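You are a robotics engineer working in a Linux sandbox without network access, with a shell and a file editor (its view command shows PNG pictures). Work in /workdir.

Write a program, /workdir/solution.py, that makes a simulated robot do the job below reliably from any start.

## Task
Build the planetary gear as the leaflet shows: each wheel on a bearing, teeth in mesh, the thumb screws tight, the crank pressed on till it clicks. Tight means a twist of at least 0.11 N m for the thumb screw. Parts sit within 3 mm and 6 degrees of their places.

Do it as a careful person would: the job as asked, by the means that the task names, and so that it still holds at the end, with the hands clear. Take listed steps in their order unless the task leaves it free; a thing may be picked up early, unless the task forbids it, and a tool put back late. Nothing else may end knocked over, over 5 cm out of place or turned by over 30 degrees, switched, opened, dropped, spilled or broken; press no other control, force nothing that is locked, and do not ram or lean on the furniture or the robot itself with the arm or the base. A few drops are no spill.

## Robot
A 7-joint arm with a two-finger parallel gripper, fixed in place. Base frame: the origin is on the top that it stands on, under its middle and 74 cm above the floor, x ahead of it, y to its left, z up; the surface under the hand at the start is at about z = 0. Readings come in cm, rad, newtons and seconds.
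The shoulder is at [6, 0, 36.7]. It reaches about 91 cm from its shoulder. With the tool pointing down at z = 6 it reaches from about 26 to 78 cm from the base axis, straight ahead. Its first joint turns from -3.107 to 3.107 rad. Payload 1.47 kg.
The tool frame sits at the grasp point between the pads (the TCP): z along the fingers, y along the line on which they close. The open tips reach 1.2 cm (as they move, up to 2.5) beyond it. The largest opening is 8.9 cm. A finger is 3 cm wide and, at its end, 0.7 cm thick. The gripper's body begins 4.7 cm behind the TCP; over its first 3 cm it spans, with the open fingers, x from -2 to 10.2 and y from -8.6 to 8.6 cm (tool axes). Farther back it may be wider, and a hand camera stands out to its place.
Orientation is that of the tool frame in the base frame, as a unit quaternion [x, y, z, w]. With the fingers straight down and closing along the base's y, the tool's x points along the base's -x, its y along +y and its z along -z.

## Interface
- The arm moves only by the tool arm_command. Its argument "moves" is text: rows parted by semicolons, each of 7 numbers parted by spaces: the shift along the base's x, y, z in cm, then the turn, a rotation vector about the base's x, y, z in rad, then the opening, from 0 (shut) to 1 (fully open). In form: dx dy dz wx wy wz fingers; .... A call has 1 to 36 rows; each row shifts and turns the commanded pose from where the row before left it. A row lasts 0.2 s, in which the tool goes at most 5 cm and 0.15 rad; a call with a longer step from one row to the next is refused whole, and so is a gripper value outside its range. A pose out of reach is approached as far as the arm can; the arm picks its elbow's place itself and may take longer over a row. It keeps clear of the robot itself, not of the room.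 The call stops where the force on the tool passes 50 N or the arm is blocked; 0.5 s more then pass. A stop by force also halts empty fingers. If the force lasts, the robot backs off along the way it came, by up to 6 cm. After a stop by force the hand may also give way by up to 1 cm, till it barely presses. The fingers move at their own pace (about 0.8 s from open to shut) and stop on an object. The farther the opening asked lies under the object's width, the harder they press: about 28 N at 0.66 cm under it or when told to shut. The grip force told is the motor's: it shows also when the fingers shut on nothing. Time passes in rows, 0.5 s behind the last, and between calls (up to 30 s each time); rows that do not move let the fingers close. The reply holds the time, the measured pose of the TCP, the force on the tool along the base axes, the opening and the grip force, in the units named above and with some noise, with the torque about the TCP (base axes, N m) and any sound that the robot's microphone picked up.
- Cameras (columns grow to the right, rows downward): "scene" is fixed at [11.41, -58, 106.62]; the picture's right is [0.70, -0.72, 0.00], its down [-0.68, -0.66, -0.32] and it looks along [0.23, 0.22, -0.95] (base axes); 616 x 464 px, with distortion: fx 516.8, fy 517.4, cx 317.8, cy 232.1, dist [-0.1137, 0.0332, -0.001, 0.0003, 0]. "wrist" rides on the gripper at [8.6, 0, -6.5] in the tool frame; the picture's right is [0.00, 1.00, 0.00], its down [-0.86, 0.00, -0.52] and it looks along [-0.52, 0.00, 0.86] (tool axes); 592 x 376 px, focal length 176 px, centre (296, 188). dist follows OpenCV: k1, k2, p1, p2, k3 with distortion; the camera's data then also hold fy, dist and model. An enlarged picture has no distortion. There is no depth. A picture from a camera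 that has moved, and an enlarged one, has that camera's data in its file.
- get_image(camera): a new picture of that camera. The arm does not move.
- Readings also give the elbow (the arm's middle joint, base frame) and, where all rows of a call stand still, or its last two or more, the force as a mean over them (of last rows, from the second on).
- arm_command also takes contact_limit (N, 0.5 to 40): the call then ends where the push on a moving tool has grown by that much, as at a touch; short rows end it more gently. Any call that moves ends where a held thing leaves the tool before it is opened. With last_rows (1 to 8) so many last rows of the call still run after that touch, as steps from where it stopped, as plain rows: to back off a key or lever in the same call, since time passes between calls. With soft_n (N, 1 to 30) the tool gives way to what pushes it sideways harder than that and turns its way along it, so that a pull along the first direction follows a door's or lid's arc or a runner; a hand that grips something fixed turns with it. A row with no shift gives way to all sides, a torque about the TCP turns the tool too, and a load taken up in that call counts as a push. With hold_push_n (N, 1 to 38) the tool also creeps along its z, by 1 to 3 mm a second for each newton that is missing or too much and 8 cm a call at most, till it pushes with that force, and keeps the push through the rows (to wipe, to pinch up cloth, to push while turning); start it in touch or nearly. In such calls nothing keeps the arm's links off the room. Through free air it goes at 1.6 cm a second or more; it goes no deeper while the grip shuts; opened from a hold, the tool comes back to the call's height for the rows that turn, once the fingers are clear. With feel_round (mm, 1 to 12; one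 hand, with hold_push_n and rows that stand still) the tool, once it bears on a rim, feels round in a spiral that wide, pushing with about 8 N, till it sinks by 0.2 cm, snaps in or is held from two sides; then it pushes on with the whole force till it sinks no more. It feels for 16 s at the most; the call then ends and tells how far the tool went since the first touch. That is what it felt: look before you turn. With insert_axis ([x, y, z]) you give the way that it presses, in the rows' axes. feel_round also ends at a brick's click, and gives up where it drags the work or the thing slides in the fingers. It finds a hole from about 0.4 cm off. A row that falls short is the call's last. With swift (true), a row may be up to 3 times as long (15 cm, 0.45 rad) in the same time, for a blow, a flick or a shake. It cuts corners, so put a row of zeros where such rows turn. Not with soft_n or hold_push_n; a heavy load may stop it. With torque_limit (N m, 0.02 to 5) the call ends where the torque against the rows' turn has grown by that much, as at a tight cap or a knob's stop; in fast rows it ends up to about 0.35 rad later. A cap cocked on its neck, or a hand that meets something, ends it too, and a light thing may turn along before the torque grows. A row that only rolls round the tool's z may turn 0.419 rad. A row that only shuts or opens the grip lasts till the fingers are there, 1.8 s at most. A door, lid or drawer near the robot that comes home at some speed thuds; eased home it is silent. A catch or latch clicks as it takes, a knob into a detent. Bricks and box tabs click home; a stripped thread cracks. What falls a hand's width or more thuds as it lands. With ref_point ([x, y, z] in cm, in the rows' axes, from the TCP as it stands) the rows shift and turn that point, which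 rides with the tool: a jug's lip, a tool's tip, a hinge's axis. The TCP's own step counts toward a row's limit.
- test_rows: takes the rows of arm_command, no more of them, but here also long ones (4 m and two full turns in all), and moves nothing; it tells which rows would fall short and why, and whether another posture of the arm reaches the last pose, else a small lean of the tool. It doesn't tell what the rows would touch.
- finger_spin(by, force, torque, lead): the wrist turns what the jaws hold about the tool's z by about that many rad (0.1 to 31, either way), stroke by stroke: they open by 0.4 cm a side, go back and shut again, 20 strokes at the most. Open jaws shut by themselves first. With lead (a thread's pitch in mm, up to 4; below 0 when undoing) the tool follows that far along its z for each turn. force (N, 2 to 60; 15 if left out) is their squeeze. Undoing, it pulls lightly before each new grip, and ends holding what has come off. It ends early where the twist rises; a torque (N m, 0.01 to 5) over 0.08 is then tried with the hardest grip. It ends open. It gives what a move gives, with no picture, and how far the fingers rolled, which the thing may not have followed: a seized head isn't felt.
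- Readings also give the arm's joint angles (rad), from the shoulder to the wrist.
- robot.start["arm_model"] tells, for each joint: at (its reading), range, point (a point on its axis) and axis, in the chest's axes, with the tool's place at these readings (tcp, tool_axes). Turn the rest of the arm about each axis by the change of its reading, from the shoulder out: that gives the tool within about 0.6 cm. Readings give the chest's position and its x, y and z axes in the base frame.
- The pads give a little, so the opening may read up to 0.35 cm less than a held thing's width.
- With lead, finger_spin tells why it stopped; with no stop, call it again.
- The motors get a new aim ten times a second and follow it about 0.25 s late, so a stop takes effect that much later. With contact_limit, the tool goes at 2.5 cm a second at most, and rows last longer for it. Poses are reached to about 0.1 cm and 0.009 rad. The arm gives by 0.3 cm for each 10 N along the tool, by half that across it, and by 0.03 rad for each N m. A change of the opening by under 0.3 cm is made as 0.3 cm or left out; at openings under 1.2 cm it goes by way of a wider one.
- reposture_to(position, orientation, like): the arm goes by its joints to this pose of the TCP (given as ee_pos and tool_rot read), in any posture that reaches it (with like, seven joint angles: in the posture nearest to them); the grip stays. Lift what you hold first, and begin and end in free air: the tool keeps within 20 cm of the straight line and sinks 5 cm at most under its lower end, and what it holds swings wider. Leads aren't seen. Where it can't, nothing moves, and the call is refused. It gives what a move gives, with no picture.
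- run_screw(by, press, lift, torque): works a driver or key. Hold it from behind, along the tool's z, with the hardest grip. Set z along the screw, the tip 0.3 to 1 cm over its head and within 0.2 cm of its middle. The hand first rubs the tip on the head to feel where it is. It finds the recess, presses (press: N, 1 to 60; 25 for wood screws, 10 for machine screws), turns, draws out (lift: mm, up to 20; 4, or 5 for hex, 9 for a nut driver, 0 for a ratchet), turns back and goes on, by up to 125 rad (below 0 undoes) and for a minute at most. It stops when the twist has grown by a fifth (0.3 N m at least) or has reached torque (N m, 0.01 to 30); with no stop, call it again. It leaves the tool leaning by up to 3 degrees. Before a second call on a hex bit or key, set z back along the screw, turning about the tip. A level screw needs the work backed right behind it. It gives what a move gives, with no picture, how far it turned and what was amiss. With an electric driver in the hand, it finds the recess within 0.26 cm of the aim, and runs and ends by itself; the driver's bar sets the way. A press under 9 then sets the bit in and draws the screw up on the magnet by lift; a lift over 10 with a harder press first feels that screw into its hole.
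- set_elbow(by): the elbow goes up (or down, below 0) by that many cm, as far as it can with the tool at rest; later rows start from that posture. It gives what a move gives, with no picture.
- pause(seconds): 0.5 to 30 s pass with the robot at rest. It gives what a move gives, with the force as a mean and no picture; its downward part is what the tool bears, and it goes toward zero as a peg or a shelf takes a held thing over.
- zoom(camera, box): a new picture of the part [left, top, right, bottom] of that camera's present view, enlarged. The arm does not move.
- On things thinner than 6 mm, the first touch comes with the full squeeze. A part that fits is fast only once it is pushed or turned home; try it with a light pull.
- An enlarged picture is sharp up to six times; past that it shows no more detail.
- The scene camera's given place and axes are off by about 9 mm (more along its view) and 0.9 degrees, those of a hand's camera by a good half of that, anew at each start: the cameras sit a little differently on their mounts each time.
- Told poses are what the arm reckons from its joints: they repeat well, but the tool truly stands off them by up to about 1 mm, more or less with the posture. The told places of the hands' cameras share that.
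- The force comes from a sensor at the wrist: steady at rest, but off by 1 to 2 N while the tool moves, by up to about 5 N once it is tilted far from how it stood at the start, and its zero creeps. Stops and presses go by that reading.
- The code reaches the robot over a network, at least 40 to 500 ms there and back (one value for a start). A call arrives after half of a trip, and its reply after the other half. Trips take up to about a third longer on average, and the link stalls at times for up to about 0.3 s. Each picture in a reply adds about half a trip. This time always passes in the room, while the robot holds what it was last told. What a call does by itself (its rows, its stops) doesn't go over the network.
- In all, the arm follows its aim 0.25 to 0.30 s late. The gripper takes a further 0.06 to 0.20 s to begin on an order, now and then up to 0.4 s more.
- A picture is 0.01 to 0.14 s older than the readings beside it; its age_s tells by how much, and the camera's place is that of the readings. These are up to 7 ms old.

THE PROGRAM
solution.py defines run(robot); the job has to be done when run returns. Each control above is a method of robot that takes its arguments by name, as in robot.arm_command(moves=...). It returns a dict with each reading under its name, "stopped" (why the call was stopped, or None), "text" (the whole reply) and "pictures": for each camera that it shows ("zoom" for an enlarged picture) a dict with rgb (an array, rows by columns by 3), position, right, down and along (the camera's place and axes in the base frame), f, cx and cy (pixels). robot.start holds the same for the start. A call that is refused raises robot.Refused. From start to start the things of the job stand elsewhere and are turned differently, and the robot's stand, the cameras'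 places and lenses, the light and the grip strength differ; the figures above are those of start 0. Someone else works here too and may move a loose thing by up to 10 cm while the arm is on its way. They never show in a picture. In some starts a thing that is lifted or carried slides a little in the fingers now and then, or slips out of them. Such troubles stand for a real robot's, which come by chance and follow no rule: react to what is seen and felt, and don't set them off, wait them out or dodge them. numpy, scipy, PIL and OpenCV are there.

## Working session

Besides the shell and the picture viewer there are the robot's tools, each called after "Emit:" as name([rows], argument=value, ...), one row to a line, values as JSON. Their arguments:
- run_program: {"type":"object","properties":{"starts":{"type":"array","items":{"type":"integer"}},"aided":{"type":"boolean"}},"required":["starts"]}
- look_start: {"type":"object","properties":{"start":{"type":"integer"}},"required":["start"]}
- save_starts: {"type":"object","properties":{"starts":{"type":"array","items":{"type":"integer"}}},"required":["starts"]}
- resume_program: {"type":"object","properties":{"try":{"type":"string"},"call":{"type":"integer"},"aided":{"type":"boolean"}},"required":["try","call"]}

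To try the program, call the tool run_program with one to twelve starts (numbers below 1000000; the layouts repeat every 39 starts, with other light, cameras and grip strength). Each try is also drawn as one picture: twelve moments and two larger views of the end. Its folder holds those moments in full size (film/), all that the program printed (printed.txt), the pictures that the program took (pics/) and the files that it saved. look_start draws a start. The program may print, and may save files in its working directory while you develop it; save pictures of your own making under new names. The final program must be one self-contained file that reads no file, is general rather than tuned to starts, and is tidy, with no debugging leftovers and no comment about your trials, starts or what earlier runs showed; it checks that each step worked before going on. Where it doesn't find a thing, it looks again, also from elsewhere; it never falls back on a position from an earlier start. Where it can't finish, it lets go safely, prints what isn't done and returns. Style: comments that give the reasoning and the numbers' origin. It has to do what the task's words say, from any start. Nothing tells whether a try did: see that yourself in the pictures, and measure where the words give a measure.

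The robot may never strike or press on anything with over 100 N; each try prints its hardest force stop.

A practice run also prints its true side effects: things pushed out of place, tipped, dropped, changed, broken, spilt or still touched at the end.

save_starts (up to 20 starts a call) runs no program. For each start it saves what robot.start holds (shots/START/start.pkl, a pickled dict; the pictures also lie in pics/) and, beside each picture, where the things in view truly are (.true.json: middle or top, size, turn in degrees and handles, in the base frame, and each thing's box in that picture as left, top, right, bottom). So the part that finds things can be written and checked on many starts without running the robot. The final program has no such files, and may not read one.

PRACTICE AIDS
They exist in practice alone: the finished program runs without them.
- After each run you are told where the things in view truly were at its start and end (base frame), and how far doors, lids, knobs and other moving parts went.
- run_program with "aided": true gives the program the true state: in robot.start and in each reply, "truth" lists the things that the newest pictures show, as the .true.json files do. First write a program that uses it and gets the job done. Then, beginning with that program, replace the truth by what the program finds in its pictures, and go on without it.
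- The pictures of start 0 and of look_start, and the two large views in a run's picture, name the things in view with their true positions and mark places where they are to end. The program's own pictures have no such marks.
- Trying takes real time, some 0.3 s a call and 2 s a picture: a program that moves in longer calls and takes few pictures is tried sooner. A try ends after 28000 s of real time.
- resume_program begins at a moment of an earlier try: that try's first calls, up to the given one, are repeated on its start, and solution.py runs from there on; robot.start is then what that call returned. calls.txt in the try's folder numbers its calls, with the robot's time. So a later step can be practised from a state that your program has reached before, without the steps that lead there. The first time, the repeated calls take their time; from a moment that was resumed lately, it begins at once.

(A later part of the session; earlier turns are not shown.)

```bash
cd /workdir; cat src/60_job.py src/70_handle.py
```

```text
# ---------------------------------------------------------------- getting about and looking

class Workplace:
    """The arm at the table: knows the kit's frame and the obstacles, travels and takes views."""

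    def __init__(self, robot):
        self.robot = robot
        self.arm = Arm(robot)
        self.kit = self.fixed = self.maps = None
        self.base = None     # the kit frame as the base plate has it: the plate lies loose on the mat
        self.things = []     # every loose thing seen, as Thing
        self.built = [Thing("base", np.eye(4))]   # the parts in their places, in the plate's frame
        self.refuted = []    # kinds and places of patches that proved to be no such part
        self.held = None     # the part in the hand, as Thing with its pose in the tool frame

    def set_kit(self, kit, leaflet_foot=lambda x: np.full(len(x), 15.5)):
        self.kit = self.base = kit
        self.fixed = Heights(kit, leaflet_foot)

    def heights(self, without=None):
        heights = self.fixed.copy()
        for frame, things in ((np.eye(4), self.things), (self.base, self.built)):
            for thing in things:
                if thing is not without:
                    heights.add(frame @ thing.pose, thing.solid)
        return heights

    def posture(self, T, heights):
        """Joint angles for T with the forearm clear of the room, or None."""
        q = self.arm.kin.inverse(T)
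        if q is None or heights.gap(self.arm.kin.link_points(q), 1.0) < 1.5:
            return None
        return q

    def bulk(self):
        """Points on the hand and on what it holds, in the tool frame."""
        load = [self.held.points[::5]] if self.held else []
        return np.vstack([*hand_points(round(self.arm.opening, 1)), *load])

    def way_to(self, goal, q):
        """Poses from here to the goal as the joints would go to q, and how many of them only roll.

        Rows that roll far get shared out among the wrist's joints, which twists the arm."""
        arm = self.arm
        start, q0 = arm.pose, arm.joints
        roll = q[6] - q0[6] if abs(q[6] - q0[6]) > 2.2 else 0
        rolled = [start @ turn(a * Z) for a in np.linspace(0, roll, 1 + int(abs(roll) / 0.3))]
        start, q0 = rolled[-1], q0 + roll * np.eye(7)[6]
        shares = np.linspace(0, 1, 2 + int(max(norm(goal[:3, 3] - start[:3, 3]) / 4, abs(q - q0).max() / 0.13)))
        way = [arm.kin.forward(q0 + s * (q - q0))[0] for s in shares]
        off = start[:3, 3] - way[0][:3, 3], goal[:3, 3] - way[-1][:3, 3]
        for s, T in zip(shares, way):   # the joint model is 0.6 cm off: bend the way to its ends
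            T[:3, 3] += (1 - s) * off[0] + s * off[1]
            T[2, 3] = (1 - s) * start[2, 3] + s * goal[2, 3]
        return rolled + way[1:-1] + [goal], len(rolled) - 1

    def travel(self, goal):
        """Up as far as the way needs, across, and down to the goal."""
        arm, heights, bulk = self.arm, self.heights(), self.bulk()
        q = arm.kin.inverse(goal)
        if q is None:
            raise Trouble("a pose is out of reach")
        way, rolls = self.way_to(goal, q)
        # Any loose thing may have been moved into the way, so the hand crosses above them all.
        loose = max([thing.points[:, 2].max() for thing in self.things], default=PATCHES["sun"][1]) + 0.7
        for floor in np.arange(min(arm.position[2], goal[2, 3]), 45, 1.0):
            raised = [shift(0, 0, max(0, floor - T[2, 3])) @ T for T in way]
            if all(apply(T, bulk)[:, 2].min() > loose and heights.lets_pass(T, bulk) for T in raised):
                break
        else:
            raise Trouble("no free way for the hand")
        if rolls:
            if floor > arm.position[2]:
                arm.move(raised[0], 4.5)
            if arm.reposture(raised[rolls], np.r_[arm.joints[:6], q[6]]):
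                raised = raised[rolls:]
        stopped = arm.follow(raised if raised[0][2, 3] > arm.position[2] + 0.2 else raised[1:])
        if stopped:
            raise Trouble(f"the way was cut short: {stopped}")
        above = arm.kin.inverse(raised[-1])
        if (norm(arm.position - raised[-1][:3, 3]) > 0.5 or norm(rotvec(goal @ inv(arm.pose))) > 0.04
                or abs(arm.joints - (q if above is None else above)).max() > 0.7):
            self.right_posture(raised[-1], q, heights)
        if norm(arm.position - goal[:3, 3]) > 0.25 and arm.probe(goal, 8):
            arm.move(raised[-1])
            raise Trouble("the hand met something on its way down")

    def right_posture(self, T, q, heights):
        """Sets a drifted elbow or wrist right, above T: told poses repeat only in like postures, and a
        low elbow could strike something. Where the arm finds no way at once, it goes in stages."""
        arm = self.arm
        for rise, stages in ((5, 1), (12, 1), (12, 5), (20, 5)):
            high = shift(0, 0, rise) @ T
            arm.move(shift(0, 0, high[2, 3] - arm.position[2]) @ arm.pose, 4.5)
            aim = arm.kin.inverse(high)
            postures = np.linspace(arm.joints, q if aim is None else aim, stages + 1)[1:]
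            poses = [arm.kin.forward(between)[0] for between in postures[:-1]] + [high]
            if (all(heights.lets_pass(shift(0, 0, -3) @ P, self.bulk()) for P in poses)
                    and all(map(arm.reposture, poses, postures))):
                break
        arm.move(shift(0, 0, arm.position[2] - T[2, 3]) @ T)
        arm.move(T)

    def view_from(self, eyes, points):
        """Brings the camera to one of the eyes, the first if it is no harder to reach, with the
        points in sight above the fingers. Tells whether one would do."""
        arm, heights, options = self.arm, self.heights(), []
        for order, eye in enumerate(eyes):
            bearing = heading(eye - arm.kin.shoulder)
            now = -wrap(heading(arm.pose[:3, 1]) + PI / 2 - bearing)   # about the last joint's angle
            options += [(order + abs(roll - now) + max(0, abs(roll) - 2) + 6 * abs(lean), eye, bearing, roll, lean)
                        for roll in np.r_[now, np.arange(-2.75, 2.8, 0.25)] for lean in (0, 0.25, -0.25, 0.5)]
        for _, eye, bearing, roll, lean in sorted(options, key=first):
            T = turn(bearing * Z) @ turn(-lean * Y) @ turn((PI - roll) * Z) @ DOWN
            T[:3, 3] = eye - T[:3, :3] @ CAMERA[:3, 3]
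            view = arm.camera(T)
            pixels = view.project(points)
            if (view.holds(pixels, 6).all() and pixels[:, 1].max() < view.centre[1] + 25
                    and heights.lets_pass(T, self.bulk()) and self.posture(T, heights) is not None):
                self.travel(T)
                return True
        return False

    def find_kit(self):
        """Wide pictures tell roughly where the kit is, and closer looks confirm it. Failing that,
        the hand goes high up for new pictures, straight on and to either side."""
        arm, pictures = self.arm, self.robot.start["pictures"].values()
        bearing = heading(arm.position - arm.kin.shoulder)
        for aside in (0, 0.7, -0.7, 1.4, -1.4, 0):
            frames = [found for picture in pictures for found in rough_kit_frames(View(picture))]
            for _, frame in sorted(frames, key=first, reverse=True)[:2]:
                self.set_kit(frame)
                try:
                    self.centre_on_base()
                    return self.calibrate()
                except Trouble as trouble:
                    print(f"base plate: {trouble}")
            arm.lift(max(0.5, 36 - arm.position[2]), 4.5)
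            self.travel(shift(arm.kin.shoulder + polar(42, bearing + aside, 8)) @ turn((bearing + aside + PI) * Z) @ DOWN)
            pictures = [self.robot.get_image(camera=name)["pictures"][name] for name in ("scene", "wrist")]
        raise Trouble("the base plate was not found")

    def centre_on_base(self):
        around = apply(self.kit, polar(11, angles(12), TRACK_TOP))
        # From this height the fingers clear the leaflets, even if the kit is not where it seems.
        if not self.view_from([apply(self.kit, (x, -3, LEAFLET_TOP + 11)) for x in (6, 0, -6)], around):
            raise Trouble("its likely place is out of sight")
        view, cell, box = self.arm.look(around), 0.1, (-12, 12, -12, 12)
        light, _ = view.from_above(view.pale, self.kit, box, TRACK_TOP, cell)
        off = abs(norm(plane_grid((-7.5, 7.55, -7.5, 7.55), 0, cell), axis=-1) - np.mean(TRACK_RADII))
        track, beside = off < 0.3, (off > 0.4) & (off < 0.8)
        score = cv2.filter2D(light, -1, (track / track.sum() - beside / beside.sum()).astype(np.float32))
        row, column = np.unravel_index(score.argmax(), score.shape)
        frame = self.kit @ shift(box[0] + column * cell, box[2] + row * cell, 0)
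        x, share = fit_edges([(view, view.pale, track_curves, 0.03)], lambda x: level(frame, x), np.zeros(4),
                             np.array([1, 1, 1, 0.01]), (8, 5, 3, 2))
        if share < 0.5:
            raise Trouble("its track is not at the likely place")
        self.set_kit(frame @ shift(x[0], x[1], 0))

    def calibrate(self):
        """Fits the camera's seat on the hand, and the kit's pose, to views of the base plate.

        Views with the wrist rolled fix the seat sideways, leaning ones fix it along the fingers,
        and views with the plate off to one side tell the camera's roll from the kit's."""
        arm, views, biases = self.arm, [], []
        centre = apply(self.kit, (0, 0, 4.0))
        bearing = heading(centre - arm.kin.shoulder)
        around = apply(self.kit, np.vstack([polar(7.4, angles(12), TRACK_TOP), PINS + PIN_TOP * Z]))
        for roll, lean, aside, distance in ((0, 0.45, 0, 10), (0, 0, 7, 10), (0, 0, -7, 10), (0, -0.3, 0, 12),
                                            (1.1, 0, 5, 9), (2.2, 0, -3, 10), (-1.1, 0, -5, 9), (-2.2, 0, 3, 10)):
            T = (shift(centre) @ turn((bearing + PI - roll) * Z) @ DOWN @ turn(lean * Y)
                 @ shift(-1, aside, -distance))
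            self.travel(T)
            arm.rest()
            views.append(arm.look(around))
            tool, told = views[-1].told @ inv(CAMERA), told_pose(arm.reply)
            biases.append(np.r_[tool[:3, 3] - told[:3, 3], rotvec(tool @ inv(told))])
        arm.bias = np.mean(biases, 0)
        mount, kit, share = fit_camera(views, self.kit)
        if share < 0.5:
            raise Trouble("the hand camera could not be calibrated on it")
        grey = np.median(np.vstack([v.picture["rgb"][::4, ::4].reshape(-1, 3) for v in views]), 0)
        arm.gains = grey.mean() / grey   # mat and plate fill these pictures, and both are grey
        arm.mount = mount
        self.set_kit(kit)
        self.maps = Survey(kit)

    def picture_of(self, points, height, aside=np.zeros(3)):
        """An enlarged picture of the points from about `height` above them, or None."""
        middle = points.mean(0) + aside
        inward = unit((self.arm.kin.shoulder - middle) * [1, 1, 0])
        eyes = [middle + (height + up) * Z + back * inward
                for up, back in ((0, 0), (0, -4), (0, 4), (5, 0), (5, -7), (5, 7), (10, 0), (5, 14), (10, 24))]
        return self.arm.look(points) if self.view_from(eyes, points) else None

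    def picture_beside(self, points):
        """A second picture from 7 cm aside, which gives the depth, or None."""
        eye, (x, y) = self.arm.camera().eye, self.arm.pose[:3, :2].T
        x = unit(x * [1, 1, 0])
        eyes = [eye + 7 * way + up * Z for up in (0, 5) for way in (x, y, -y, -x)]
        return self.arm.look(points) if self.view_from(eyes, points) else None

    def survey(self, tiles, aside=np.zeros(3)):
        """Looks over the tiles, and takes what is in them for patches yet to be measured."""
        self.arm.grip(FULL_OPENING)
        for tile in tiles:
            view = self.picture_of(apply(self.kit, block(tile, 0, 2)), 27, aside)
            if view:
                self.maps.add(tile, view, self.base, self.built[1:])

        def seen(thing):
            return any(inside(tile, apply(inv(self.kit), thing.middle)) for tile in tiles)

        patches = [patch for patch in self.maps.things() if seen(patch)]
        for patch in patches:
            for kind, point in self.refuted:
                patch.merit *= 0.25 if kind == patch.kind and norm((patch.middle - point)[:2]) < 1.5 else 1
        self.things = [thing for thing in self.things if not seen(thing)] + patches
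        note("survey", tiles, patches)

    def survey_round(self, point, radius):
        at = apply(inv(self.kit), point)
        self.survey([tile for tile in TILES if inside(tile, at, radius)])

    def examine(self, thing):
        """Measures a thing in two close views. Tells whether it is the part it was taken for."""
        size = np.ptp(np.vstack(SOLIDS[thing.kind]), axis=0)
        radius = max(*size[:2], 0.6 * size[2], 2.4) / 2 + (2.2 if thing.kind == "crank" else 1.2)
        near = thing.middle if thing.measured else np.r_[thing.middle[:2], floors_near(self.kit, thing.middle, 0).max() + 0.8]
        around = near + np.vstack([polar(radius, angles(8)), [0.7 * size[2] * Z]])
        self.arm.grip(FULL_OPENING)
        views = [self.picture_of(around, max(15, 11 + 1.5 * radius))]
        views += [views[0] and self.picture_beside(around)]
        pose, grade = measure(thing.kind, views, near, self.kit) if all(views) else (None, 0)
        note("examine", thing.kind, grade, pose, thing, views)
        # True parts grade 0.75 or more; a doubtful patch has to do as well.
        thing.measured = grade > (0.62 if thing.merit > 0.3 else 0.74) and not any(
            part.kind == thing.kind and norm((self.base @ part.pose - pose)[:3, 3]) < 1 for part in self.built)
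        if not thing.measured:
            thing.merit = 0
            self.refuted.append((thing.kind, near))
            return False
        thing.pose, thing.solid, thing.merit = pose, SOLIDS[thing.kind], 1.0

        def stands_for_it(other):
            if other.kind == thing.kind:
                return norm((other.middle - thing.middle)[:2]) < 0.4 * size[:2].max()
            return not other.measured and thing.kind != "ring" and thing.distance(other.middle) < 0.3

        self.things = [other for other in self.things if other is thing or not stands_for_it(other)]
        return True


# ---------------------------------------------------------------- taking and setting down

ROOM_COST = {1.0: 0, 0.5: 0.3, 0.25: 1.2, 0.12: 3.0}
RELEASE = 0.6     # the fingers open by this much to let go
Pick = collections.namedtuple("Pick", "grasp opening")


class Handler(Workplace):
    """Plans grasps, picks parts up, checks how they sit in the hand and sets them down."""

    grasp = None    # by which the held part was taken
    scene = None    # where a part was last handled, and so where to look if it is lost

    def strain(self, T, openings, heights):
        """A cost for having the tool at T: little room, a joint near its end, a straight wrist."""
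        key = (tuple(np.round(T, 3).ravel()), openings)
        if key not in heights.costs:
            room = heights.room(T, openings)
            q = self.posture(T, heights) if room else None
            if q is None or abs(q[6]) > 2.9 or self.arm.kin.inverse(shift(0, 0, 7) @ T) is None:
                heights.costs[key] = np.inf
            else:
                near_ends = np.maximum([abs(q[6]) - 2.3, 0.8 - q[3], 0.6 - q[5]], 0)
                heights.costs[key] = ROOM_COST[room] + 0.1 * abs(q[6]) + 0.2 * abs(q[4]) + near_ends @ (1, 2, 1.5)
        return heights.costs[key]

    def best_goal(self, in_hand, width, goals, heights, enough=0.0):
        """The cheapest of the goals for a part held so, with its cost."""
        best = (np.inf, None)
        for goal in goals:
            T = goal @ inv(in_hand)
            if T[2, 2] < -0.45:   # the fingers lean by 63 degrees at most
                best = min(best, (self.strain(T, (width, width + RELEASE), heights), goal), key=first)
            if best[0] < enough:
                break
        return best

    def plan(self, thing, grasps, goals_for, heights):
        """The cheapest Pick with which the part can also be brought to a goal, or None."""
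        best, least = None, np.inf
        for grasp in grasps:
            if grasp.cost + 0.15 >= least:
                break
            T, up = thing.pose @ grasp.pose, thing.pose[:3, :3] @ grasp.up
            for play, cost in ((1.2, grasp.cost), (0.6, grasp.cost + 0.4)):
                opening = grasp.width + play
                if cost >= least or not heights.room(shift(2 * up) @ T, (opening,)):
                    continue
                cost += self.strain(T, (opening, grasp.width), heights)
                if cost < least:
                    cost += self.best_goal(inv(grasp.pose), grasp.width, goals_for(grasp), heights, 0.8)[0] // 0.8
                if cost < least:
                    best, least = Pick(grasp, opening), cost
        return best

    def part_fitter(self, thing, margin=0.4):
        """Takes a picture where the hand is; returns a function that fits the part's pose to it."""
        points = thing.points
        view = self.arm.look(np.vstack([points.min(0) - margin, points.max(0) + margin, points]))
        cover = self.arm.fingers_in(view)
        knurl = thing.kind == "screw" and Knurl([view], thing.middle, [cover])
        cues = [unhidden(cue, cover) for cue in part_cues(thing.kind, view)]

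        def fit(start, pivot, spread):
            if knurl:
                pose, grade = knurl.refine(start, pivot, spread)
            else:
                pose, grade = refine(cues, start, pivot, spread, (12, 8, 5, 3, 2))
            note("fit", thing.kind, grade, pose, thing.pose, pivot, view)
            return ring_phase([view], pose) if thing.kind == "ring" else pose, grade

        return fit

    def pick(self, thing, pick):
        arm, grasp = self.arm, pick.grasp
        up = thing.pose[:3, :3] @ grasp.up
        tips = apply(grasp.pose, hand_points(round(grasp.width, 1))[0]) @ grasp.up
        depth = (np.vstack(SHAPES[thing.kind]) @ grasp.up).max() - tips.min()
        self.scene = thing.middle
        arm.grip(pick.opening)
        self.travel(shift((depth + 2.5) * up) @ thing.pose @ grasp.pose)
        pose, grade = self.part_fitter(thing)(thing.pose, shift(thing.middle), (0.15, 0.15, 1e-4, 1e-4, 1e-4, 0.04))
        if thing.kind == "screw" and grade < 0.55 and abs(unit(thing.middle - arm.camera().eye) @ pose[:3, 2]) > 0.75:
            pose = thing.pose   # end on it shows little of its knurl; the fingers will tell
        elif grade < 0.45 or norm(Thing(thing.kind, pose).middle - thing.middle) > 0.4:
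            thing.measured = False
            raise Trouble(f"the {thing.kind} is no longer where it was")
        thing.pose = pose
        T = pose @ grasp.pose
        arm.move(shift((depth + 0.4) * up) @ T)
        touched = arm.probe(T, 4)
        if touched and (arm.position - T[:3, 3]) @ up > 0.25:
            raise Trouble(f"the fingers met something above the {thing.kind}")
        if not touched and norm(arm.position - T[:3, 3]) > 0.1:
            arm.move(T)
        before = arm.pose
        arm.grip(0)
        # The pads centre the part between them; the closing may also shake the arm a little.
        in_hand = inv(shift((arm.position - before[:3, 3]) * [0, 0, 1]) @ before) @ pose
        in_hand = shift(0, -(in_hand @ grasp.pose)[1, 3], 0) @ in_hand
        note("picked", thing.kind, arm.opening, in_hand, inv(grasp.pose))
        if not -0.4 < arm.opening - grasp.width < 0.25:
            thing.measured, closed = False, arm.opening
            arm.grip(pick.opening)
            raise Trouble(f"the fingers closed to {closed:.1f} cm on the {thing.kind}")
        self.things.remove(thing)
        self.held, self.grasp = Thing(thing.kind, in_hand), grasp
        arm.move(shift(1.8 * up) @ arm.pose, 0.75)

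    def holding(self):
        return self.held is not None and self.arm.opening > 0.6 * self.grasp.width

    def check_hold(self):
        """Measures where the part sits between the pads: it can slide and swing in their plane."""
        arm = self.arm
        if not self.holding():
            raise Trouble(f"the {self.held.kind} has slipped out of the fingers")
        thing = Thing(self.held.kind, arm.pose @ self.held.pose)
        closing = arm.pose[:3, 1]
        pivot = shift(apply(arm.pose, (0, 0, tip_reach(self.grasp.width) - 0.5)))
        pivot[:3, :3] = np.stack([unit(np.cross(closing, Z)), closing, unit(Z - closing * closing[2])], 1)
        fit = self.part_fitter(thing, 0.8)
        free = (0.1, 0.06, 0.15, 0.005, 0.03, 0.02)
        poses = [thing.pose]
        if thing.kind == "sun":   # its round shaft can roll between the pads, and its teeth with it
            poses = [thing.pose @ turn(a * Z) for a in wrap(angles(5, PI / 6), PI / 6)]
        pose, grade = max((fit(start, pivot, free) for start in poses), key=second)
        for drop, swung, start in itertools.product((0.2, 0.45, 0.7, 1.0), (0, 0.15, -0.15), poses):
            if grade > 0.62:
                break
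            start = pivot @ shift(0, 0, -drop) @ turn(swung * Y) @ inv(pivot) @ start
            other, better = fit(start, pivot, free)
            pose, grade = (other, better) if better > grade + 0.05 else (pose, grade)
        if grade < 0.4:
            raise Trouble(f"the {thing.kind} has shifted in the fingers past measuring")
        # One picture tells the depth only to a millimetre, and that of a screw's knurl to three.
        aside = (inv(pivot) @ pose @ inv(thing.pose) @ pivot)[0, 3]
        if abs(aside) < (0.35 if thing.kind == "screw" else 0.12):
            pose, _ = fit(shift(-aside * pivot[:3, 0]) @ pose, pivot, (0.015,) + free[1:])
        self.held.pose = inv(arm.pose) @ pose

    def carry(self, goals, hover):
        """Brings the held part above the best of the goals, and returns that goal."""
        cost, goal = self.best_goal(self.held.pose, self.grasp.width, goals, self.heights())
        if goal is None:
            raise Trouble(f"there is no room to put the {self.held.kind} down as it is held")
        note("goal", cost)
        self.travel(shift(0, 0, hover) @ goal @ inv(self.held.pose))
        self.check_hold()
        return goal

    def let_go(self):
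        """Opens the fingers a little; returns the part as it was left."""
        thing = Thing(self.held.kind, self.arm.pose @ self.held.pose)
        self.arm.grip(self.grasp.width + RELEASE)
        self.held, self.scene = None, thing.middle
        return thing

    def set_down(self, goal):
        """Lowers the held part from above the goal till it touches, and leaves it there."""
        T = goal @ inv(self.held.pose)
        self.arm.move(shift(0, 0, 1.2) @ T)
        self.arm.probe(shift(0, 0, -0.6) @ T, 2.5, 0.3)
        self.things.append(self.let_go())
        self.arm.lift(3.5)
```

```bash
cd /workdir; cat src/72_fetch.py src/75_fit.py
```

```text
# ---------------------------------------------------------------- fetching a part the right way up

class Fetcher(Handler):
    """Finds a part and ends up holding it ready to fit, turning it over on the way if need be."""

    def find(self, kind, passed_over=()):
        """A measured part of that kind. If none is known, the table is searched again tile by tile,
        at last from the sides too, which shows what the gear hides."""
        here = apply(inv(self.kit), self.arm.position if self.scene is None else self.scene)
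        nearest = sorted(TILES, key=lambda tile: norm(np.reshape(tile, (2, 2)).mean(1) - here[:2]))
        looks = [(tile, np.zeros(3)) for tile in nearest + OUTER_TILES]
        looks += [(tile, self.kit[:3, :3] @ aside) for aside in ((7, 4, -4), (-7, -4, -4)) for tile in nearest]
        while True:
            least = 0.3 if len(looks) > 2 * len(TILES) else 0.02
            known = [t for t in self.things if t.kind == kind and t.merit > least and t not in passed_over]
            if known:
                thing = max(known, key=lambda t: (t.measured, t.merit))
                likely = thing.merit > 0.5
                if self.examine(thing):
                    return thing
                if likely:   # it may have been moved, by 10 cm at most
                    self.survey_round(thing.middle, 10)
            elif looks and not passed_over:
                tile, aside = looks.pop(0)
                self.survey([tile], aside)
            else:
                return None

    def neighbours(self, thing, reach):
        points = thing.points[::4]
        gaps = [(min(map(other.distance, points[cv2.convexHull(points[:, :2].astype(np.float32), returnPoints=False).ravel()])), other)
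                for other in self.things if other is not thing]
        return [other for gap, other in sorted(gaps, key=first) if gap < reach]

    def measure_neighbours(self, thing, reach):
        for other in self.neighbours(thing, reach):
            if other in self.things and not other.measured and other.merit > 0.3:
                self.examine(other)

    def spots_for(self, kind, up, near, heights):
        """Places on the mat that are clear all round for a part with its direction `up` upwards,
        the roomiest in easy reach first."""
        points = Thing(kind, resting(kind, up, np.zeros(3), 0)).points
        spots, spare = heights.free_spots(norm(points[:, :2], axis=1).max() + 0.6)
        reach = norm((spots - self.arm.kin.shoulder)[:, :2], axis=1)
        costs = 0.03 * norm(spots - near, axis=1) - np.minimum(spare, 4) + 0.3 * np.maximum(abs(reach - 47) - 11, 0)
        costs += 5 * (norm(spots - near, axis=1) < 4)   # where it lies now has not done
        # What rolls off the mat's edge there would fall from the table.
        costs += 0.5 * np.maximum(MAT[2] + 7 - apply(inv(self.kit), spots)[:, 1], 0)
        chosen = []
        for spot in spots[np.argsort(costs)]:
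            if len(chosen) < 14 and all(norm(spot - other) > 6 for other in chosen):
                chosen.append(spot)
        return chosen

    def ways_to_move(self, thing, heights, seats):
        """Functions that give the goals for a grasp: standing the part up, else laying it where it
        can be stood up from. The hand leans by some 60 degrees for that, and needs a bare lane.
        Each goal leaves the part so that the next grasp is handy, and the last one reaches a seat."""
        kind = thing.kind

        def leading_to(goals, grasps):
            good = (g for g in grasps if not goals or self.best_goal(inv(g.pose), g.width, goals, heights, np.inf)[0] < np.inf)
            return list(itertools.islice(good, 8))

        def handy(up, grasps, count):
            poses = (resting(kind, up, spot, a) for spot in self.spots_for(kind, up, thing.middle, heights) for a in angles(12))
            good = (T for T in poses if any(self.strain(T @ g.pose, (g.width + 1.2,), heights) < 2 for g in grasps))
            return list(itertools.islice(good, count))

        stands = handy(Z, leading_to(seats, (g for g in standing_grasps(kind, 1) if g.fitting)), 72)
        if kind in ("spacer", "bearing"):   # their ends are alike
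            stands += [about(Thing(kind, T).middle, PI * T[:3, 0]) @ T for T in stands]

        @functools.lru_cache(maxsize=None)
        def layings(*up):
            grasps = grasps_of(Thing(kind, resting(kind, np.array(up), np.zeros(3), 0)))
            steep = leading_to(seats, (g for g in grasps if g.fitting)) if kind == "screw" else leading_to(stands, grasps)
            return handy(np.array(up), steep, 16)

        def standing(grasp):
            return stands

        def lying(grasp):
            across = unit(np.cross(Z, grasp.pose[:3, 1]))
            return layings(*across) + layings(*-across) if abs(grasp.up[2]) > 0.7 else layings(*grasp.up)

        if kind == "screw":
            return [lying]
        return [standing, lying] if kind in ON_ITS_SIDE and thing.pose[2, 2] < 0.7 else [standing]

    def move_part(self, thing, seats=()):
        """Sets a part down elsewhere, better placed for taking. Tells whether there was a way."""
        heights = self.heights(thing)
        for goals_for in self.ways_to_move(thing, heights, seats):
            pick = self.plan(thing, grasps_of(thing), goals_for, heights)
            note("plan", thing.kind, goals_for.__name__, pick)
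            if pick:
                self.pick(thing, pick)
                self.set_down(self.carry(goals_for(pick.grasp), 3.0))
                return True
        return False

    def fetch(self, kind, goals):
        """Ends holding a part of that kind so that it can be put at one of the goals."""
        passed_over = []
        for _ in range(10):
            thing = self.find(kind, passed_over)
            if thing is None and not passed_over:
                raise Hopeless(f"no {kind} is to be found")
            if thing is None:   # each of them is hemmed in
                in_the_way = [other for other in self.neighbours(passed_over[0], 9) if other.measured and other.merit]
                if not any(self.move_part(other) for other in in_the_way[:4]):
                    raise Trouble(f"the fingers cannot get at the {kind}")
                passed_over = []
                continue
            for reach in (3.0, 9.0):
                self.measure_neighbours(thing, reach)
                fitting = [grasp for grasp in grasps_of(thing) if grasp.fitting]
                pick = self.plan(thing, fitting, lambda grasp: goals, self.heights(thing))
                note("plan", kind, "direct", pick)
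                if pick:
                    return self.pick(thing, pick)
                if self.move_part(thing, goals):
                    break
            else:
                passed_over.append(thing)
        raise Trouble(f"the {kind} could not be stood up")


# ---------------------------------------------------------------- putting parts in their places

class Fitter(Fetcher):
    """Brings a held part down onto its seat, and presses it home if it is a tight fit."""

    def base_cues(self, view):
        """The edges of the plate and of the parts that sit close on it, as far as nothing hides them."""
        cover, cues = self.arm.fingers_in(view), []
        if self.held:
            cover = cover | silhouette(view, self.arm.pose @ self.held.pose, self.held.solid)

        def curves_of(part, pieces):
            def curves(view, T):
                points, normals, signs = outline(view, T @ part.pose, pieces, -1, part.solid, 6)
                return apply(part.pose, points), normals, signs
            return curves

        for kind in ("crank", "sun", "screw", "base", "carrier"):   # from the top down
            for part in (part for part in self.built if part.kind == kind):
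                pieces = SHAFT if kind == "sun" else part.solid
                if kind == "base":
                    cues.append(unhidden((view, view.light, pin_curves, 0.03), cover))
                    continue
                if kind in ("sun", "carrier"):
                    cues.append(unhidden((view, colourfulness(view.rgb, kind), curves_of(part, pieces), 0.1), cover))
                cover = cover | silhouette(view, self.base @ part.pose, pieces)
        for part in self.built[1:]:
            cover = cover | silhouette(view, self.base @ part.pose, part.solid)
        return cues + [unhidden((view, view.light, track_curves, 0.03), cover)]

    def locate(self):
        """Measures the base anew from where the hand is: it can creep on the mat, and the arm's
        own error differs by a millimetre from posture to posture."""
        view = self.arm.look(apply(self.base, np.vstack([polar(6.8, angles(12), TRACK_TOP), PINS + PIN_TOP * Z, [SUN_TOP * Z]])))
        cues = self.base_cues(view)

        def fit(start):
            return fit_edges(cues, lambda x: level(self.base, x), start, np.array([0.2, 0.2, 0.1, 0.01]), (8, 5, 3, 2, 2))

        x, share = fit(np.zeros(4))
        if share < 0.55:   # it may have been shoved
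            other, better = fit(search_level(cues, self.base, 3.0))
            x, share = (other, better) if better > share + 0.2 else (x, share)
        note("locate", x, share, view, cues)
        if share > 0.4:
            self.base = level(self.base, x)

    def loading_step(self, down):
        """Under load the arm springs mostly about its shoulder, so outwards as well as up, and
        would drag the base along. This step of the aim adds load and no side force."""
        lever = self.arm.position - self.arm.kin.shoulder
        return down * np.r_[0.8 * lever[2] * lever[:2] / (lever[:2] @ lever[:2]), -1]

    def stir(self, radius, axis, twist_by, load=0.2):
        """Bears lightly on the part and takes it once round a small circle, turning it to and fro
        about its axis, so that its chamfers catch; then lets the load and the side force off."""
        arm = self.arm
        arm.rest()
        zero, start, step = arm.force, arm.pose, self.loading_step(load)
        poses = [shift(step)] + [shift(step + polar(radius, a)) @ about(axis, twist_by * np.sin(a) * Z) for a in angles(8)]
        arm.follow([P @ start for P in poses + [shift(step)] * 3])
        force = arm.force - zero
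        note("stir", radius, arm.position - start[:3, 3], force)
        arm.rows([np.r_[np.clip(0.025 * force * [1, 1, 0], -0.2, 0.2) - self.loading_step(0.04 * force[2]), 0, 0, 0]])

    def push(self, seat, limit, stride=0.35, to_click=False):
        """From a light touch, pushes straight down in short steps till the TCP bottoms at the
        height `seat`, or it clicks, or the force reaches the limit; then eases off.
        Returns the height left."""
        arm = self.arm
        arm.rest()
        zero, spring, loading, clicks = arm.force, np.zeros(3), 1.0, arm.clicks
        for _ in range(40):
            force, before = arm.force - zero, arm.position
            if force[2] > limit or before[2] < seat - 0.35:
                break
            down = np.clip((limit + 1 - force[2]) * 0.04, 0.08, stride)   # the arm yields 0.4 mm/N
            if loading < 0.2 and before[2] > seat + 0.9:
                down = 0.7
            step = self.loading_step(loading * down) - (1 - loading) * down * Z
            step[:2] += np.clip(0.02 * force[:2], -0.15, 0.15)
            stopped = arm.rows([np.r_[step, 0, 0, 0], np.zeros(6), np.zeros(6)])
            spring = np.zeros(3) if stopped else spring + step - (arm.position - before)
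            loading = np.clip(1 - 1.5 * (before - arm.position)[2] / down, 0, 1)
            note("step", arm.position[2] - seat, arm.force - zero, arm.position[:2], arm.opening)
            bottomed = loading > 0.6 and arm.force[2] - zero[2] > force[2] + 10 * down and arm.position[2] < seat + 0.15
            if (arm.clicks > clicks if to_click else bottomed) or (stopped and LET_SLIP not in stopped):
                break
        left = arm.position[2] - seat
        arm.rows([np.r_[-spring / 3, 0, 0, 0]] * 3)
        return left

    def press(self, part, spot, opening, start, limit=44):
        """Presses a part home with the finger tips on a spot of it, which stands at most `start`
        above its place. Returns how far above its place the spot ended."""
        arm, heights = self.arm, self.heights()
        heights.clear(apply(self.base @ part.pose, spot), 0.7)   # a pin may rise between the tips

        def tool(roll):
            tips = apply(self.base @ part.pose, spot)
            return shift(tips + tip_reach(opening) * Z) @ turn((heading(arm.kin.shoulder - tips) + roll) * Z) @ turn(PI * X)

        # The tips hold best against side forces that run across their closing axis.
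        roll = min(PI + angles(24), key=lambda a: self.strain(shift(0, 0, 0.2) @ tool(a), (opening,), heights) + 2 * abs(np.sin(a)))
        hover = shift(0, 0, start + 2.0) @ tool(roll)
        arm.lift(max(0.5, hover[2, 3] - arm.position[2]))
        arm.grip(opening)
        if norm(hover[:3, 3] - arm.position) < 2 and abs(arm.joints - arm.kin.inverse(hover)).max() < 1.7 and part.kind != "crank":
            arm.move(hover)
        else:
            self.travel(hover)
        self.locate()
        T = tool(roll)
        arm.settle(shift(0, 0, start + 0.4) @ T)
        arm.probe(shift(0, 0, -0.4) @ T, 3)
        left = self.push(T[2, 3], limit, to_click=part.kind == "crank")
        arm.lift(start + 2.0 - left, 1.0)
        note("pressed", left)
        return left

    def work_in(self, seat, step):
        """Lowers the held part onto its seat, stirring it where it catches, till it is down or a
        tight fit has taken hold of it. Returns the height left."""
        arm = self.arm
        T = self.base @ seat @ inv(self.held.pose)
        arm.settle(shift(0, 0, step.entry + 0.3) @ T)
        radius = 0.18
        for _ in range(7):
            before = arm.position[2] - T[2, 3]
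            arm.probe(shift(0, 0, -before - 0.4) @ arm.pose, 3)
            left = arm.position[2] - T[2, 3]
            note("lowered", left, (arm.position - T[:3, 3])[:2])
            if left < 0.2 or radius > 0.4 or not self.holding():
                break
            self.stir(radius, apply(self.base, seat[:3, 3]), step.twist * radius / 0.18, 0.3 if step.bites else 0.2)
            if arm.position[2] - T[2, 3] < step.bites:
                break
            radius += 0.08 * (arm.position[2] - T[2, 3] > before - 0.6)
        return self.push(T[2, 3], 9, 0.25)

    def tap_in(self, mouth):
        """Tries the held screw's tip on spots ever farther round the mouth of its hole, till it
        goes in. Dragging it over the carrier would swing it in the pads."""
        arm = self.arm
        T = mouth @ inv(self.held.pose)
        along, across = unit(np.cross(T[:3, 1], Z)), T[:3, 1]
        grid = [np.array([i + j / 2, 0.87 * j]) * 0.1 for i in range(-7, 8) for j in range(-3, 4)]
        arm.settle(shift(0, 0, 0.45) @ T)
        arm.rest()
        free = arm.force
        # The pictures of the screw and of the hole are least sure along the camera's view.
        for a, b in sorted(grid, key=lambda spot: np.hypot(spot[0], 1.6 * spot[1]))[:45]:
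            over = shift(a * along + b * across + 0.45 * Z) @ T
            arm.follow([shift(0, 0, over[2, 3] - arm.position[2]) @ arm.pose, over, over,
                        shift(0, 0, -0.45 - LEAD_IN - 0.4) @ over], 0.3, contact_limit=2.5)
            depth = T[2, 3] - arm.position[2]
            if not self.holding() or depth > LEAD_IN + 0.32:
                break
            # Once the thread has caught, a lift of 3 mm pulls on it with some 6 N.
            arm.rows([np.r_[0.15 * Z, 0, 0, 0]] * 2 + [np.zeros(6)] * 3)
            note("tap", np.array([a, b]), arm.position - T[:3, 3], depth, arm.force - free)
            if arm.force[2] < free[2] - 2.5 or depth > LEAD_IN - 0.15:
                return arm.rows([np.r_[-0.3 * Z, 0, 0, 0]])
        raise Trouble("the screw's tip did not find the thread")

    def find_head(self, screw):
        """Measures the head of a screw on its pin by the rim of its top; returns its pose, or None."""
        arm, T = self.arm, self.base @ screw.pose
        view = arm.look(apply(T, cylinder(1.5, 1.3, 3.2)))
        cues = [unhidden((view, view.light, head_curves, 0.03), arm.fingers_in(view))]
        starts = [shift(0, 0, z) @ T for z in np.arange(-0.6, 0.61, 0.1)]
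        pose, share = max((refine(cues, S, shift(S[:3, 3]), (0.1, 0.1, 0.1, 1e-4, 1e-4, 1e-4), (4, 3, 2, 1.5))
                           for S in starts), key=second)
        note("head", share, pose, T, view)
        return pose if share > 0.6 and norm((pose - T)[:2, 3]) < 0.4 else None
```

```bash
cd /workdir; cat src/80_build.py src/90_run.py dev/hooks.py dev/a1.py dev/lg.sh dev/ins.sh build.sh
```

```text
# ---------------------------------------------------------------- the leaflet's steps

# place: of the part's underside, in the plate's frame; turns: how many headings are alike;
# entry: the height above that place at which the part can first touch; hover: from where the
# pins are in sight past it; bites: the height under which a tight fit holds it (0 for a loose
# one); twist: how far to turn it to and fro where it catches; tips: where the finger tips bear
# on it to press it home, and their opening.
Step = collections.namedtuple("Step", "kind place turns entry hover bites twist tips", defaults=(0, 0, None))
SPACER_SEAT = COLLAR_TOP + 0.7
CARRIER_SEAT = SPACER_SEAT + 2.2
SUN_SHOULDER, SUN_TOP = COLLAR_TOP + 5.35, COLLAR_TOP + 6.6
STEPS = (
    [Step("bearing", at + COLLAR_TOP * Z, 24, top - COLLAR_TOP, 6.1, top - COLLAR_TOP - 0.17, 0, (0.7, 1.2))
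     for at, top in zip([np.zeros(3), *PINS], [CENTRE_PIN_TOP] + 3 * [PIN_TOP])]
    + [Step("planet", pin + COLLAR_TOP * Z, 12, 3.6, 6.8, 0.65, 0, (1.4, 1.2)) for pin in PINS]
    + [Step("sun", COLLAR_TOP * Z, 12, 3.1, 6.8, 0.65, 0.07, (6.6, 0.15)),
       Step("ring", TRACK_TOP * Z, 36, 3.7, 7.5, 0, 0.025)]
    + [Step("spacer", pin + SPACER_SEAT * Z, 24, 2.9, 6.5) for pin in PINS]
    + [Step("carrier", CARRIER_SEAT * Z, 3, 3.7, 6.0, 0, 0.03)]
    + [Step("screw", pin + (PIN_TOP - LEAD_IN) * Z, 24, LEAD_IN, 6.5) for pin in PINS]
    + [Step("crank", SUN_SHOULDER * Z, 1, 1.25, 4.0, 1.1, 0, (1.27, 1.2))])
TIGHT = 0.16    # N m: 0.11 is asked for, and the wrist's sensor may err by 0.02


class Builder(Fitter):
    left = 0.0    # how far the part last placed still stands above its seat

    def planets_heading(self):
        """The mean heading of the planets' teeth, from their pattern of colour round each pin."""
        view = self.picture_of(apply(self.base, polar(6.5, angles(12), 4.0)), 20)
        if view is None:
            raise Trouble("the planets cannot be seen")
        colour, around = colourfulness(view.rgb, "planet"), angles(360)
        teeth = [(sample(colour, view.project(apply(self.base, pin + polar(1.9, around, COLLAR_TOP + 0.9)))[None])[0]
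                  * np.exp(12j * around)).mean() for pin in PINS]
        note("teeth", np.degrees(np.angle(teeth) / 12), np.abs(teeth), view)
        return np.angle(sum(teeth)) / 12

    def seats(self, step):
        """The poses in which the part is right. Of 12 : 12 : 36 teeth, a gap has to face a tooth."""
        yaw = PIN_ANGLES[0] if step.kind == "carrier" else 0
        if step.kind in ("sun", "ring"):
            planets = self.planets_heading()
            yaw = PI / 12 - planets if step.kind == "sun" else (planets - PI / 12) / 3
        return [shift(step.place) @ turn((yaw + a) * Z) for a in angles(step.turns)]

    def place(self, step):
        """Fetches the part and leaves it on its seat, or as far down as a tight fit lets it go."""
        seats = self.seats(step)
        self.fetch(step.kind, [self.base @ seat for seat in seats])
        seat = inv(self.base) @ self.carry([self.base @ seat for seat in seats], step.hover)
        self.locate()
        self.arm.clicks = 0
        if step.kind == "screw":
            self.tap_in(self.base @ shift(0, 0, step.entry) @ seat)
        else:
            self.left = self.work_in(seat, step)
            note("worked", step.kind, self.left)
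            if not self.holding() or not -0.3 < self.left < max(step.bites + 0.1, 0.3):
                raise Trouble(f"the {step.kind} stopped {self.left:.1f} cm above its place")
        self.let_go()
        self.built.append(Thing(step.kind, seat))

    def reject(self, part, reason):
        """Counts a placed part as loose again, so that it will be looked for and taken anew."""
        self.built.remove(part)
        self.things.append(Thing(part.kind, self.base @ part.pose))
        raise Trouble(f"the {part.kind} {reason}")

    def press_home(self, part, step):
        for _ in range(3):
            self.left = self.press(part, step.tips[0] * Z, step.tips[1], max(self.left, 0) + 0.3)
            if self.arm.clicks if part.kind == "crank" else self.left < 0.15:
                break
        if abs(self.left) > 0.3:
            self.reject(part, f"was {self.left:.1f} cm off its height when pressed")
        if part.kind == "crank" and not self.arm.clicks:
            raise Hopeless("the crank was pressed down, but no click was heard")

    def confirm(self, part, step):
        """Looks whether a loose fit has stayed in its place. Brass does not show against the yellow
        planets, but a spacer that went down its pin's whole length cannot be elsewhere."""
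        self.arm.lift(step.entry + 1.5)
        if part.kind != "spacer":
            thing = Thing(part.kind, self.base @ part.pose)
            pose, grade = self.part_fitter(thing)(thing.pose, shift(thing.middle), (0.2, 0.2, 0.3, 0.05, 0.05, 0.01))
            off = norm((pose - thing.pose)[:3, 3]) + slant(pose) * np.ptp(thing.points[:, 0]) / 2
            note("confirm", part.kind, grade, off)
            if grade < 0.3 or off > 0.6:
                self.reject(part, "has not stayed in its place")

    def tighten(self, screw):
        """Takes a started screw from above and turns it till it is both down and tight."""
        arm, lowest = self.arm, PIN_TOP - LEAD_IN - THREAD
        heights, head = self.heights(screw), self.base @ screw.pose
        bearing = heading(arm.kin.shoulder - head[:3, 3])

        def tool(roll):   # with the finger tips 7 mm down the head's 10
            return shift(apply(head, (0, 0, SCREW_TOP - 0.7 + tip_reach(1.9)))) @ turn((bearing + roll) * Z) @ DOWN

        # The fingers start clear of the sun's shaft, with the last joint wound back for a stroke.
        roll = min(np.arange(-0.4, 2.8, 0.1), key=lambda a: self.strain(tool(a), (2.7,), heights) + 0.2 * abs(a - 1.3))
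        arm.lift(max(0.5, self.base[2, 3] + 15 - arm.position[2]))
        arm.grip(2.7)
        self.travel(shift(0, 0, 4.0) @ tool(roll))
        self.locate()
        head = self.find_head(screw)
        if head is None:
            self.reject(screw, "does not stand on its pin")
        arm.settle(shift(0, 0, 1.1) @ tool(roll))
        if arm.probe(tool(roll), 4):
            raise Trouble("the fingers met something beside the screw")
        for _ in range(8):
            stopped = arm.spin(by=31, torque=TIGHT, lead=PITCH)
            head = self.find_head(screw)
            note("spun", stopped, arm.reply.get("fingers rolled"), arm.reply.get("strokes"))
            if head is None or "hold nothing" in stopped:
                raise Trouble("the screw has got away from the fingers")
            screw.pose = shift(0, 0, (head - self.base @ screw.pose)[2, 3]) @ screw.pose
            if "torque asked" in stopped and screw.pose[2, 3] < lowest + 0.2:
                return arm.lift(4.0)
        raise Trouble("the screw does not come tight")

    def finish(self, part, step):
        if step.kind == "screw":
            self.tighten(part)
        elif step.tips:
            self.press_home(part, step)
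        else:
            self.confirm(part, step)
        note("built", part)

    def recover(self):
        """Leaves the hand empty and clear after a trouble, and looks at what has become of things."""
        arm = self.arm
        if self.held and not self.holding():
            self.held, self.scene = None, arm.position
        if self.held:
            arm.lift(3.0)
            kind, heights = self.held.kind, self.heights()
            ups = [self.grasp.up] + [Z] * (kind != "screw")
            goals = [resting(kind, up, spot, a) for up in ups
                     for spot in self.spots_for(kind, up, arm.position, heights) for a in angles(12)]
            goal = self.best_goal(self.held.pose, self.grasp.width, goals, heights, 1.0)[1]
            if goal is None:
                raise Trouble(f"there is nowhere to put the {kind} down")
            self.travel(shift(0, 0, 3) @ goal @ inv(self.held.pose))
            self.set_down(goal)
            return
        arm.lift(max(0.5, 15 - arm.position[2]))
        if self.scene is not None:
            self.survey_round(self.scene, 11)

    def do(self, step):
        """Does a step, setting things straight and trying again after each trouble."""
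        count = len(self.built)
        for attempt in range(8):
            try:
                if attempt:
                    self.recover()
                if len(self.built) == count:
                    self.place(step)
                return self.finish(self.built[-1], step)
            except Hopeless:
                raise
            except (Trouble, self.robot.Refused) as trouble:
                print(f"{step.kind}: {trouble}")
                note("TROUBLE", trouble)
        raise Trouble(f"the {step.kind} could not be fitted")

    def withdraw(self):
        """Ends with an empty hand, well above the table."""
        for attempt in (self.recover, self.let_go):
            try:
                if self.held:
                    attempt()
            except (Trouble, self.robot.Refused) as trouble:
                print(trouble)
        self.arm.follow([shift(0, 0, max(3, 25 - self.arm.position[2])) @ self.arm.pose])


def run(robot):
    builder, to_do = Builder(robot), list(STEPS)
    try:
        builder.find_kit()
        builder.survey(TILES)
        while to_do:
            builder.do(to_do[0])
            to_do.pop(0)
        print("The planetary gear is built.")
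    except (Trouble, robot.Refused) as trouble:
        print(f"Stopped because {trouble}. Not fitted: {', '.join(step.kind for step in to_do)}.")
    builder.withdraw()
# ---- development only
import pickle, time, sys, os, traceback
from PIL import Image
np.set_printoptions(suppress=True,precision=2,linewidth=200)
USUAL={'stopped','text','t','ee_pos','tool_rot','contact_force','mean force','wrist_torque','opening','gripper_force','joint angles','elbow',"joints allow a turn about the tool's z of",'chest position','chest axes','pictures','truth'}
CAP=[1e9]
class Timeout(Exception): pass
class Spy:
    def __init__(s,robot): s._r=robot; s.start=robot.start; s.Refused=robot.Refused; s.n=0; s.truth=robot.start.get('truth'); s.log=open('log.txt','w'); s.t=0
    def __getattr__(s,k):
        f=getattr(s._r,k)
        def g(**a):
            if s.t>CAP[0]: CAP[0]=1e9; raise Timeout()
            s.n+=1; r=f(**a)
            if r.get('truth'): s.truth=r['truth']
            if 'ee_pos' in r:
                s.t=r['t']; m=a.get('moves',''); extra={i:j for i,j in r.items() if i not in USUAL and not i.startswith('stopped')}
                tail=r['text'].split(']]')[-1].strip().replace('\n',' | ').replace('the force on the tool changed by as much as was asked','touch').split('; the commanded')[0]
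                s.log.write(f"{s.n} {k[:7]} {m.count(';')+1} {dict((i,j) for i,j in a.items() if i not in('moves','like','position','orientation')) or ''} t{r['t']} {r['ee_pos']} F{r['contact_force']} T{r['wrist_torque']} o{r['opening']} g{r['gripper_force']} q{np.round(r['joint angles'],1).tolist()} {tail} {extra or ''}\n".replace(', ',' '))
            else: s.log.write(f"{s.n} {k}\n")
            s.log.flush(); return r
        return g
SPY=None; W=None; LAST=[None]
def six(T): return np.r_[T[:3,3],rotvec(T)]
def say(*a):
    SPY.log.write('# '+' '.join(str(np.round(x,2)) if isinstance(x,(float,np.ndarray)) else str(x) for x in a)+'\n'); SPY.log.flush()
def draw(name,view,pts):
    im=cv2.resize(view.picture['rgb'],None,fx=2,fy=2,interpolation=cv2.INTER_CUBIC)
    for u in np.clip(view.project(pts),-9,5e3)*2-.5: cv2.circle(im,(int(round(u[0])),int(round(u[1]))),1,(255,0,255),-1)
    Image.fromarray(im).save(name+'.jpg',quality=88)
def curve(kind,view,pose): return apply(pose,(seal_curves(view,pose) if kind=='bearing' else outline(view,pose,SHAPES[kind],0,spacing=8))[0])
def note(what,*a):
    if SPY is None: return
    n=SPY.n
    if what=='examine':
        say(what,n,a[0],float(a[1]),'merit',float(a[3].merit),(inv(W.kit)@(a[3].pose if a[2] is None else a[2]))[:3,3],*(() if a[2] is None else ('tilt',np.degrees(slant(a[2])))))
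        if all(a[4]): dump(f'ex{n}',dict(kind=a[0],thing=tdump(a[3]),views=[vdump(v) for v in a[4]],pose=a[2],kit=W.kit))
        if a[2] is not None: draw(f'ex{n}',a[4][0],curve(a[0],a[4][0],a[2]))
    elif what=='fit':
        kind,g,pose,old,pivot,view=a; say('fit',n,kind,float(g),six(inv(pivot)@pose@inv(old)@pivot))
        dump(f'fit{n}',dict(kind=kind,pose=pose,old=old,pivot=pivot,view=vdump(view),tool=W.arm.pose,opening=W.arm.opening,kit=W.kit)); draw(f'fit{n}',view,curve(kind,view,pose))
    elif what=='locate':
        say(what,n,a[0][:3],round(a[0][3],3),float(a[1])); view=a[2]; T=level(W.base,a[0])
        dump(f'loc{n}',dict(view=vdump(view),kit=W.base,x=a[0],tool=W.arm.pose,opening=W.arm.opening,held=tdump(W.held),built=[tdump(t) for t in W.built[1:]]))
        draw(f'loc{n}',view,apply(T,np.vstack([c[2](view,T)[0] for c in a[3]])))
    elif what=='head':
        say(what,n,float(a[0]),(inv(W.base)@a[1])[:3,3]-(inv(W.base)@a[2])[:3,3]*[1,1,0]); dump(f'head{n}',dict(view=vdump(a[3]),pose=a[1],old=a[2],tool=W.arm.pose,opening=W.arm.opening)); draw(f'head{n}',a[3],apply(a[1],head_curves(a[3],a[1])[0]))
    elif what=='teeth': say(what,n,a[0],a[1]); dump(f'teeth{n}',dict(view=vdump(a[2]),base=W.base)); Image.fromarray(a[2].picture['rgb']).save(f'teeth{n}.png')
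    elif what=='picked': say(what,a[0],a[1],six(a[2]@inv(a[3])))
    elif what=='plan': say(what,a[0],a[1],a[2] and ('cost',round(float(a[2].grasp.cost),2),'open',round(a[2].opening,2),'z.up',round(float(a[2].grasp.pose[:3,2]@a[2].grasp.up),2),'cam',round(float(a[2].grasp.pose[:3,0]@a[2].grasp.up),2)))
    elif what=='survey': say(what,len(a[0]),[(t.kind[:3],*np.round(apply(inv(W.kit),t.middle)[:2]).astype(int).tolist(),round(float(t.merit),1)) for t in a[1] if t.merit>.25])
    elif what=='built': say('BUILT',a[0].kind,'t',SPY.t,'base',(inv(W.kit)@W.base)[:3,3],round(heading((inv(W.kit)@W.base)[:3,0]),3))
    else: say(what,*a)
def dump(name,obj): pickle.dump(obj,open(name+'.pkl','wb'))
def vdump(v): return dict(picture=v.picture,mount=np.r_[(inv(v.told)@v.camera)[:3,3],rotvec(inv(v.told)@v.camera)],gains=v.gains)
def tdump(t): return None if t is None else dict(t.__dict__)
def tload(d):
    if d is None: return None
    t=object.__new__(Thing); t.__dict__.update(d); return t
def save(w,name):
    a=w.arm; say('CHECKPOINT',name,'call',SPY.n)
    dump('cp_'+name,dict(n=SPY.n,start={k:v for k,v in SPY.start.items()},arm=dict(reply=a.reply,asked=a.asked,bias=a.bias,mount=a.mount,gains=a.gains),kit=w.kit,base=w.base,things=[tdump(t) for t in w.things],built=[tdump(t) for t in w.built],held=tdump(w.held),
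       grasp=w.grasp and tuple(w.grasp),rest=dict(scene=w.scene,refuted=w.refuted)))
def begin(robot,cls,path=None):
    global SPY,W
    SPY=Spy(robot)
    if path is None:
        W=cls(SPY); return W
    d=pickle.load(open(path,'rb')); SPY.start=d['start']; SPY.n=d['n']; W=w=cls(SPY); w.arm.__dict__.update(d['arm']); w.set_kit(d['kit'])
    w.things=[tload(t) for t in d['things']]; w.built=[tload(t) for t in d['built']] or w.built; w.base=d.get('base',w.kit); w.held=tload(d['held']); w.__dict__.update(d['rest']); w.maps=Survey(w.kit)
    w.grasp=d.get('grasp') and Grasp(*d['grasp'])
    w.arm.rest(); return w
def shot(w,name,centre,r):
    v=w.arm.look(np.array(centre)+np.vstack([polar(r,angles(8)),[r*Z*.5,-r*Z*.5]])); Image.fromarray(v.picture['rgb']).save(name+'.png'); dump(name,vdump(v)); return v
def which():
    return int(os.getcwd().rsplit('start',1)[1]) if 'start' in os.getcwd() else -1
class Dev(Builder):
    def planets_heading(s):
        return Builder.planets_heading(s) if any(p.kind=='planet' for p in s.built) else 0.
    def do(s,step):
        i=[x is step for x in STEPS].index(True); save(s,str(i)); Builder.do(s,step)
        if i in(3,7,8,12,15,16): shot(s,f'after{i}',apply(s.base,(0,0,5)),7)
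        print(i,round(SPY.t),end='; ')
def run(robot):
    w=begin(robot,Dev); n=which(); print('start',n); CAP[0]=CAPS
    try:
        w.find_kit(); w.survey(TILES)
        for i in SUBSETS.get(n,range(17)): w.do(STEPS[i])
        print('DONE')
        if n not in SUBSETS:
            v=w.picture_of(apply(w.base,polar(7.5,angles(12),4.0)),22); Image.fromarray(v.picture['rgb']).save('final.png')
    except Exception as e:
        print('END',repr(e),traceback.format_exc()[-700:] if not isinstance(e,(Trouble,Timeout)) else '')
    CAP[0]=1e9; w.withdraw()
CAPS=2300
SUBSETS={}
#!/bin/bash
# lg.sh run_start from to  : notes between two call numbers;  add "all" for the calls too
awk -v a=$2 -v b=$3 -v all=$4 '/^[0-9]/{n=$1; if(all&&n>=a&&n<=b)print; next} n>=a&&n<=b&&!/EXTRA \{.stopped/' /workdir/runs/$1/log.txt | sed "s/{'stopped in row.*//; s/  */ /g; s/\[ /[/g; s/ \]/]/g; s/-0\. /0 /g; s/0\. /0 /g; s/arm_com //; s/'contact_limit': /lim/" | cut -c1-${W:-150}
#!/bin/bash
# ins.sh run kind
for d in /workdir/runs/$1_start*; do s=${d##*start}; sed 's/  */ /g; s/\[ /[/g; s/ \]/]/g' $d/log.txt | awk -v S=$s -v K=$2 '/^# fit/{f0=f; f=$5" "$6" "$7" "$8; next} /^# locate/{l=$4" "$5" "$6" sh"$8; next} /^# lowered/{if(!s){o=sprintf("%s fit %s (%s) loc %s |", S, f, f0, l)}; s=1; o=o sprintf(" L%s", $3); next} /^# stir/{o=o sprintf(" s%s %s %s", $4,$5,$6); next} /^# worked/{if($3==K)printf "%s W%s\n", o, $4; s=0; next}'; done
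#!/bin/bash
# usage: build.sh [dev files...]   (concatenates the sources; dev files are appended)
cd /workdir; cat src/*.py > sol.py; cat sol.py "$@" > solution.py; python3 -m py_compile solution.py
```

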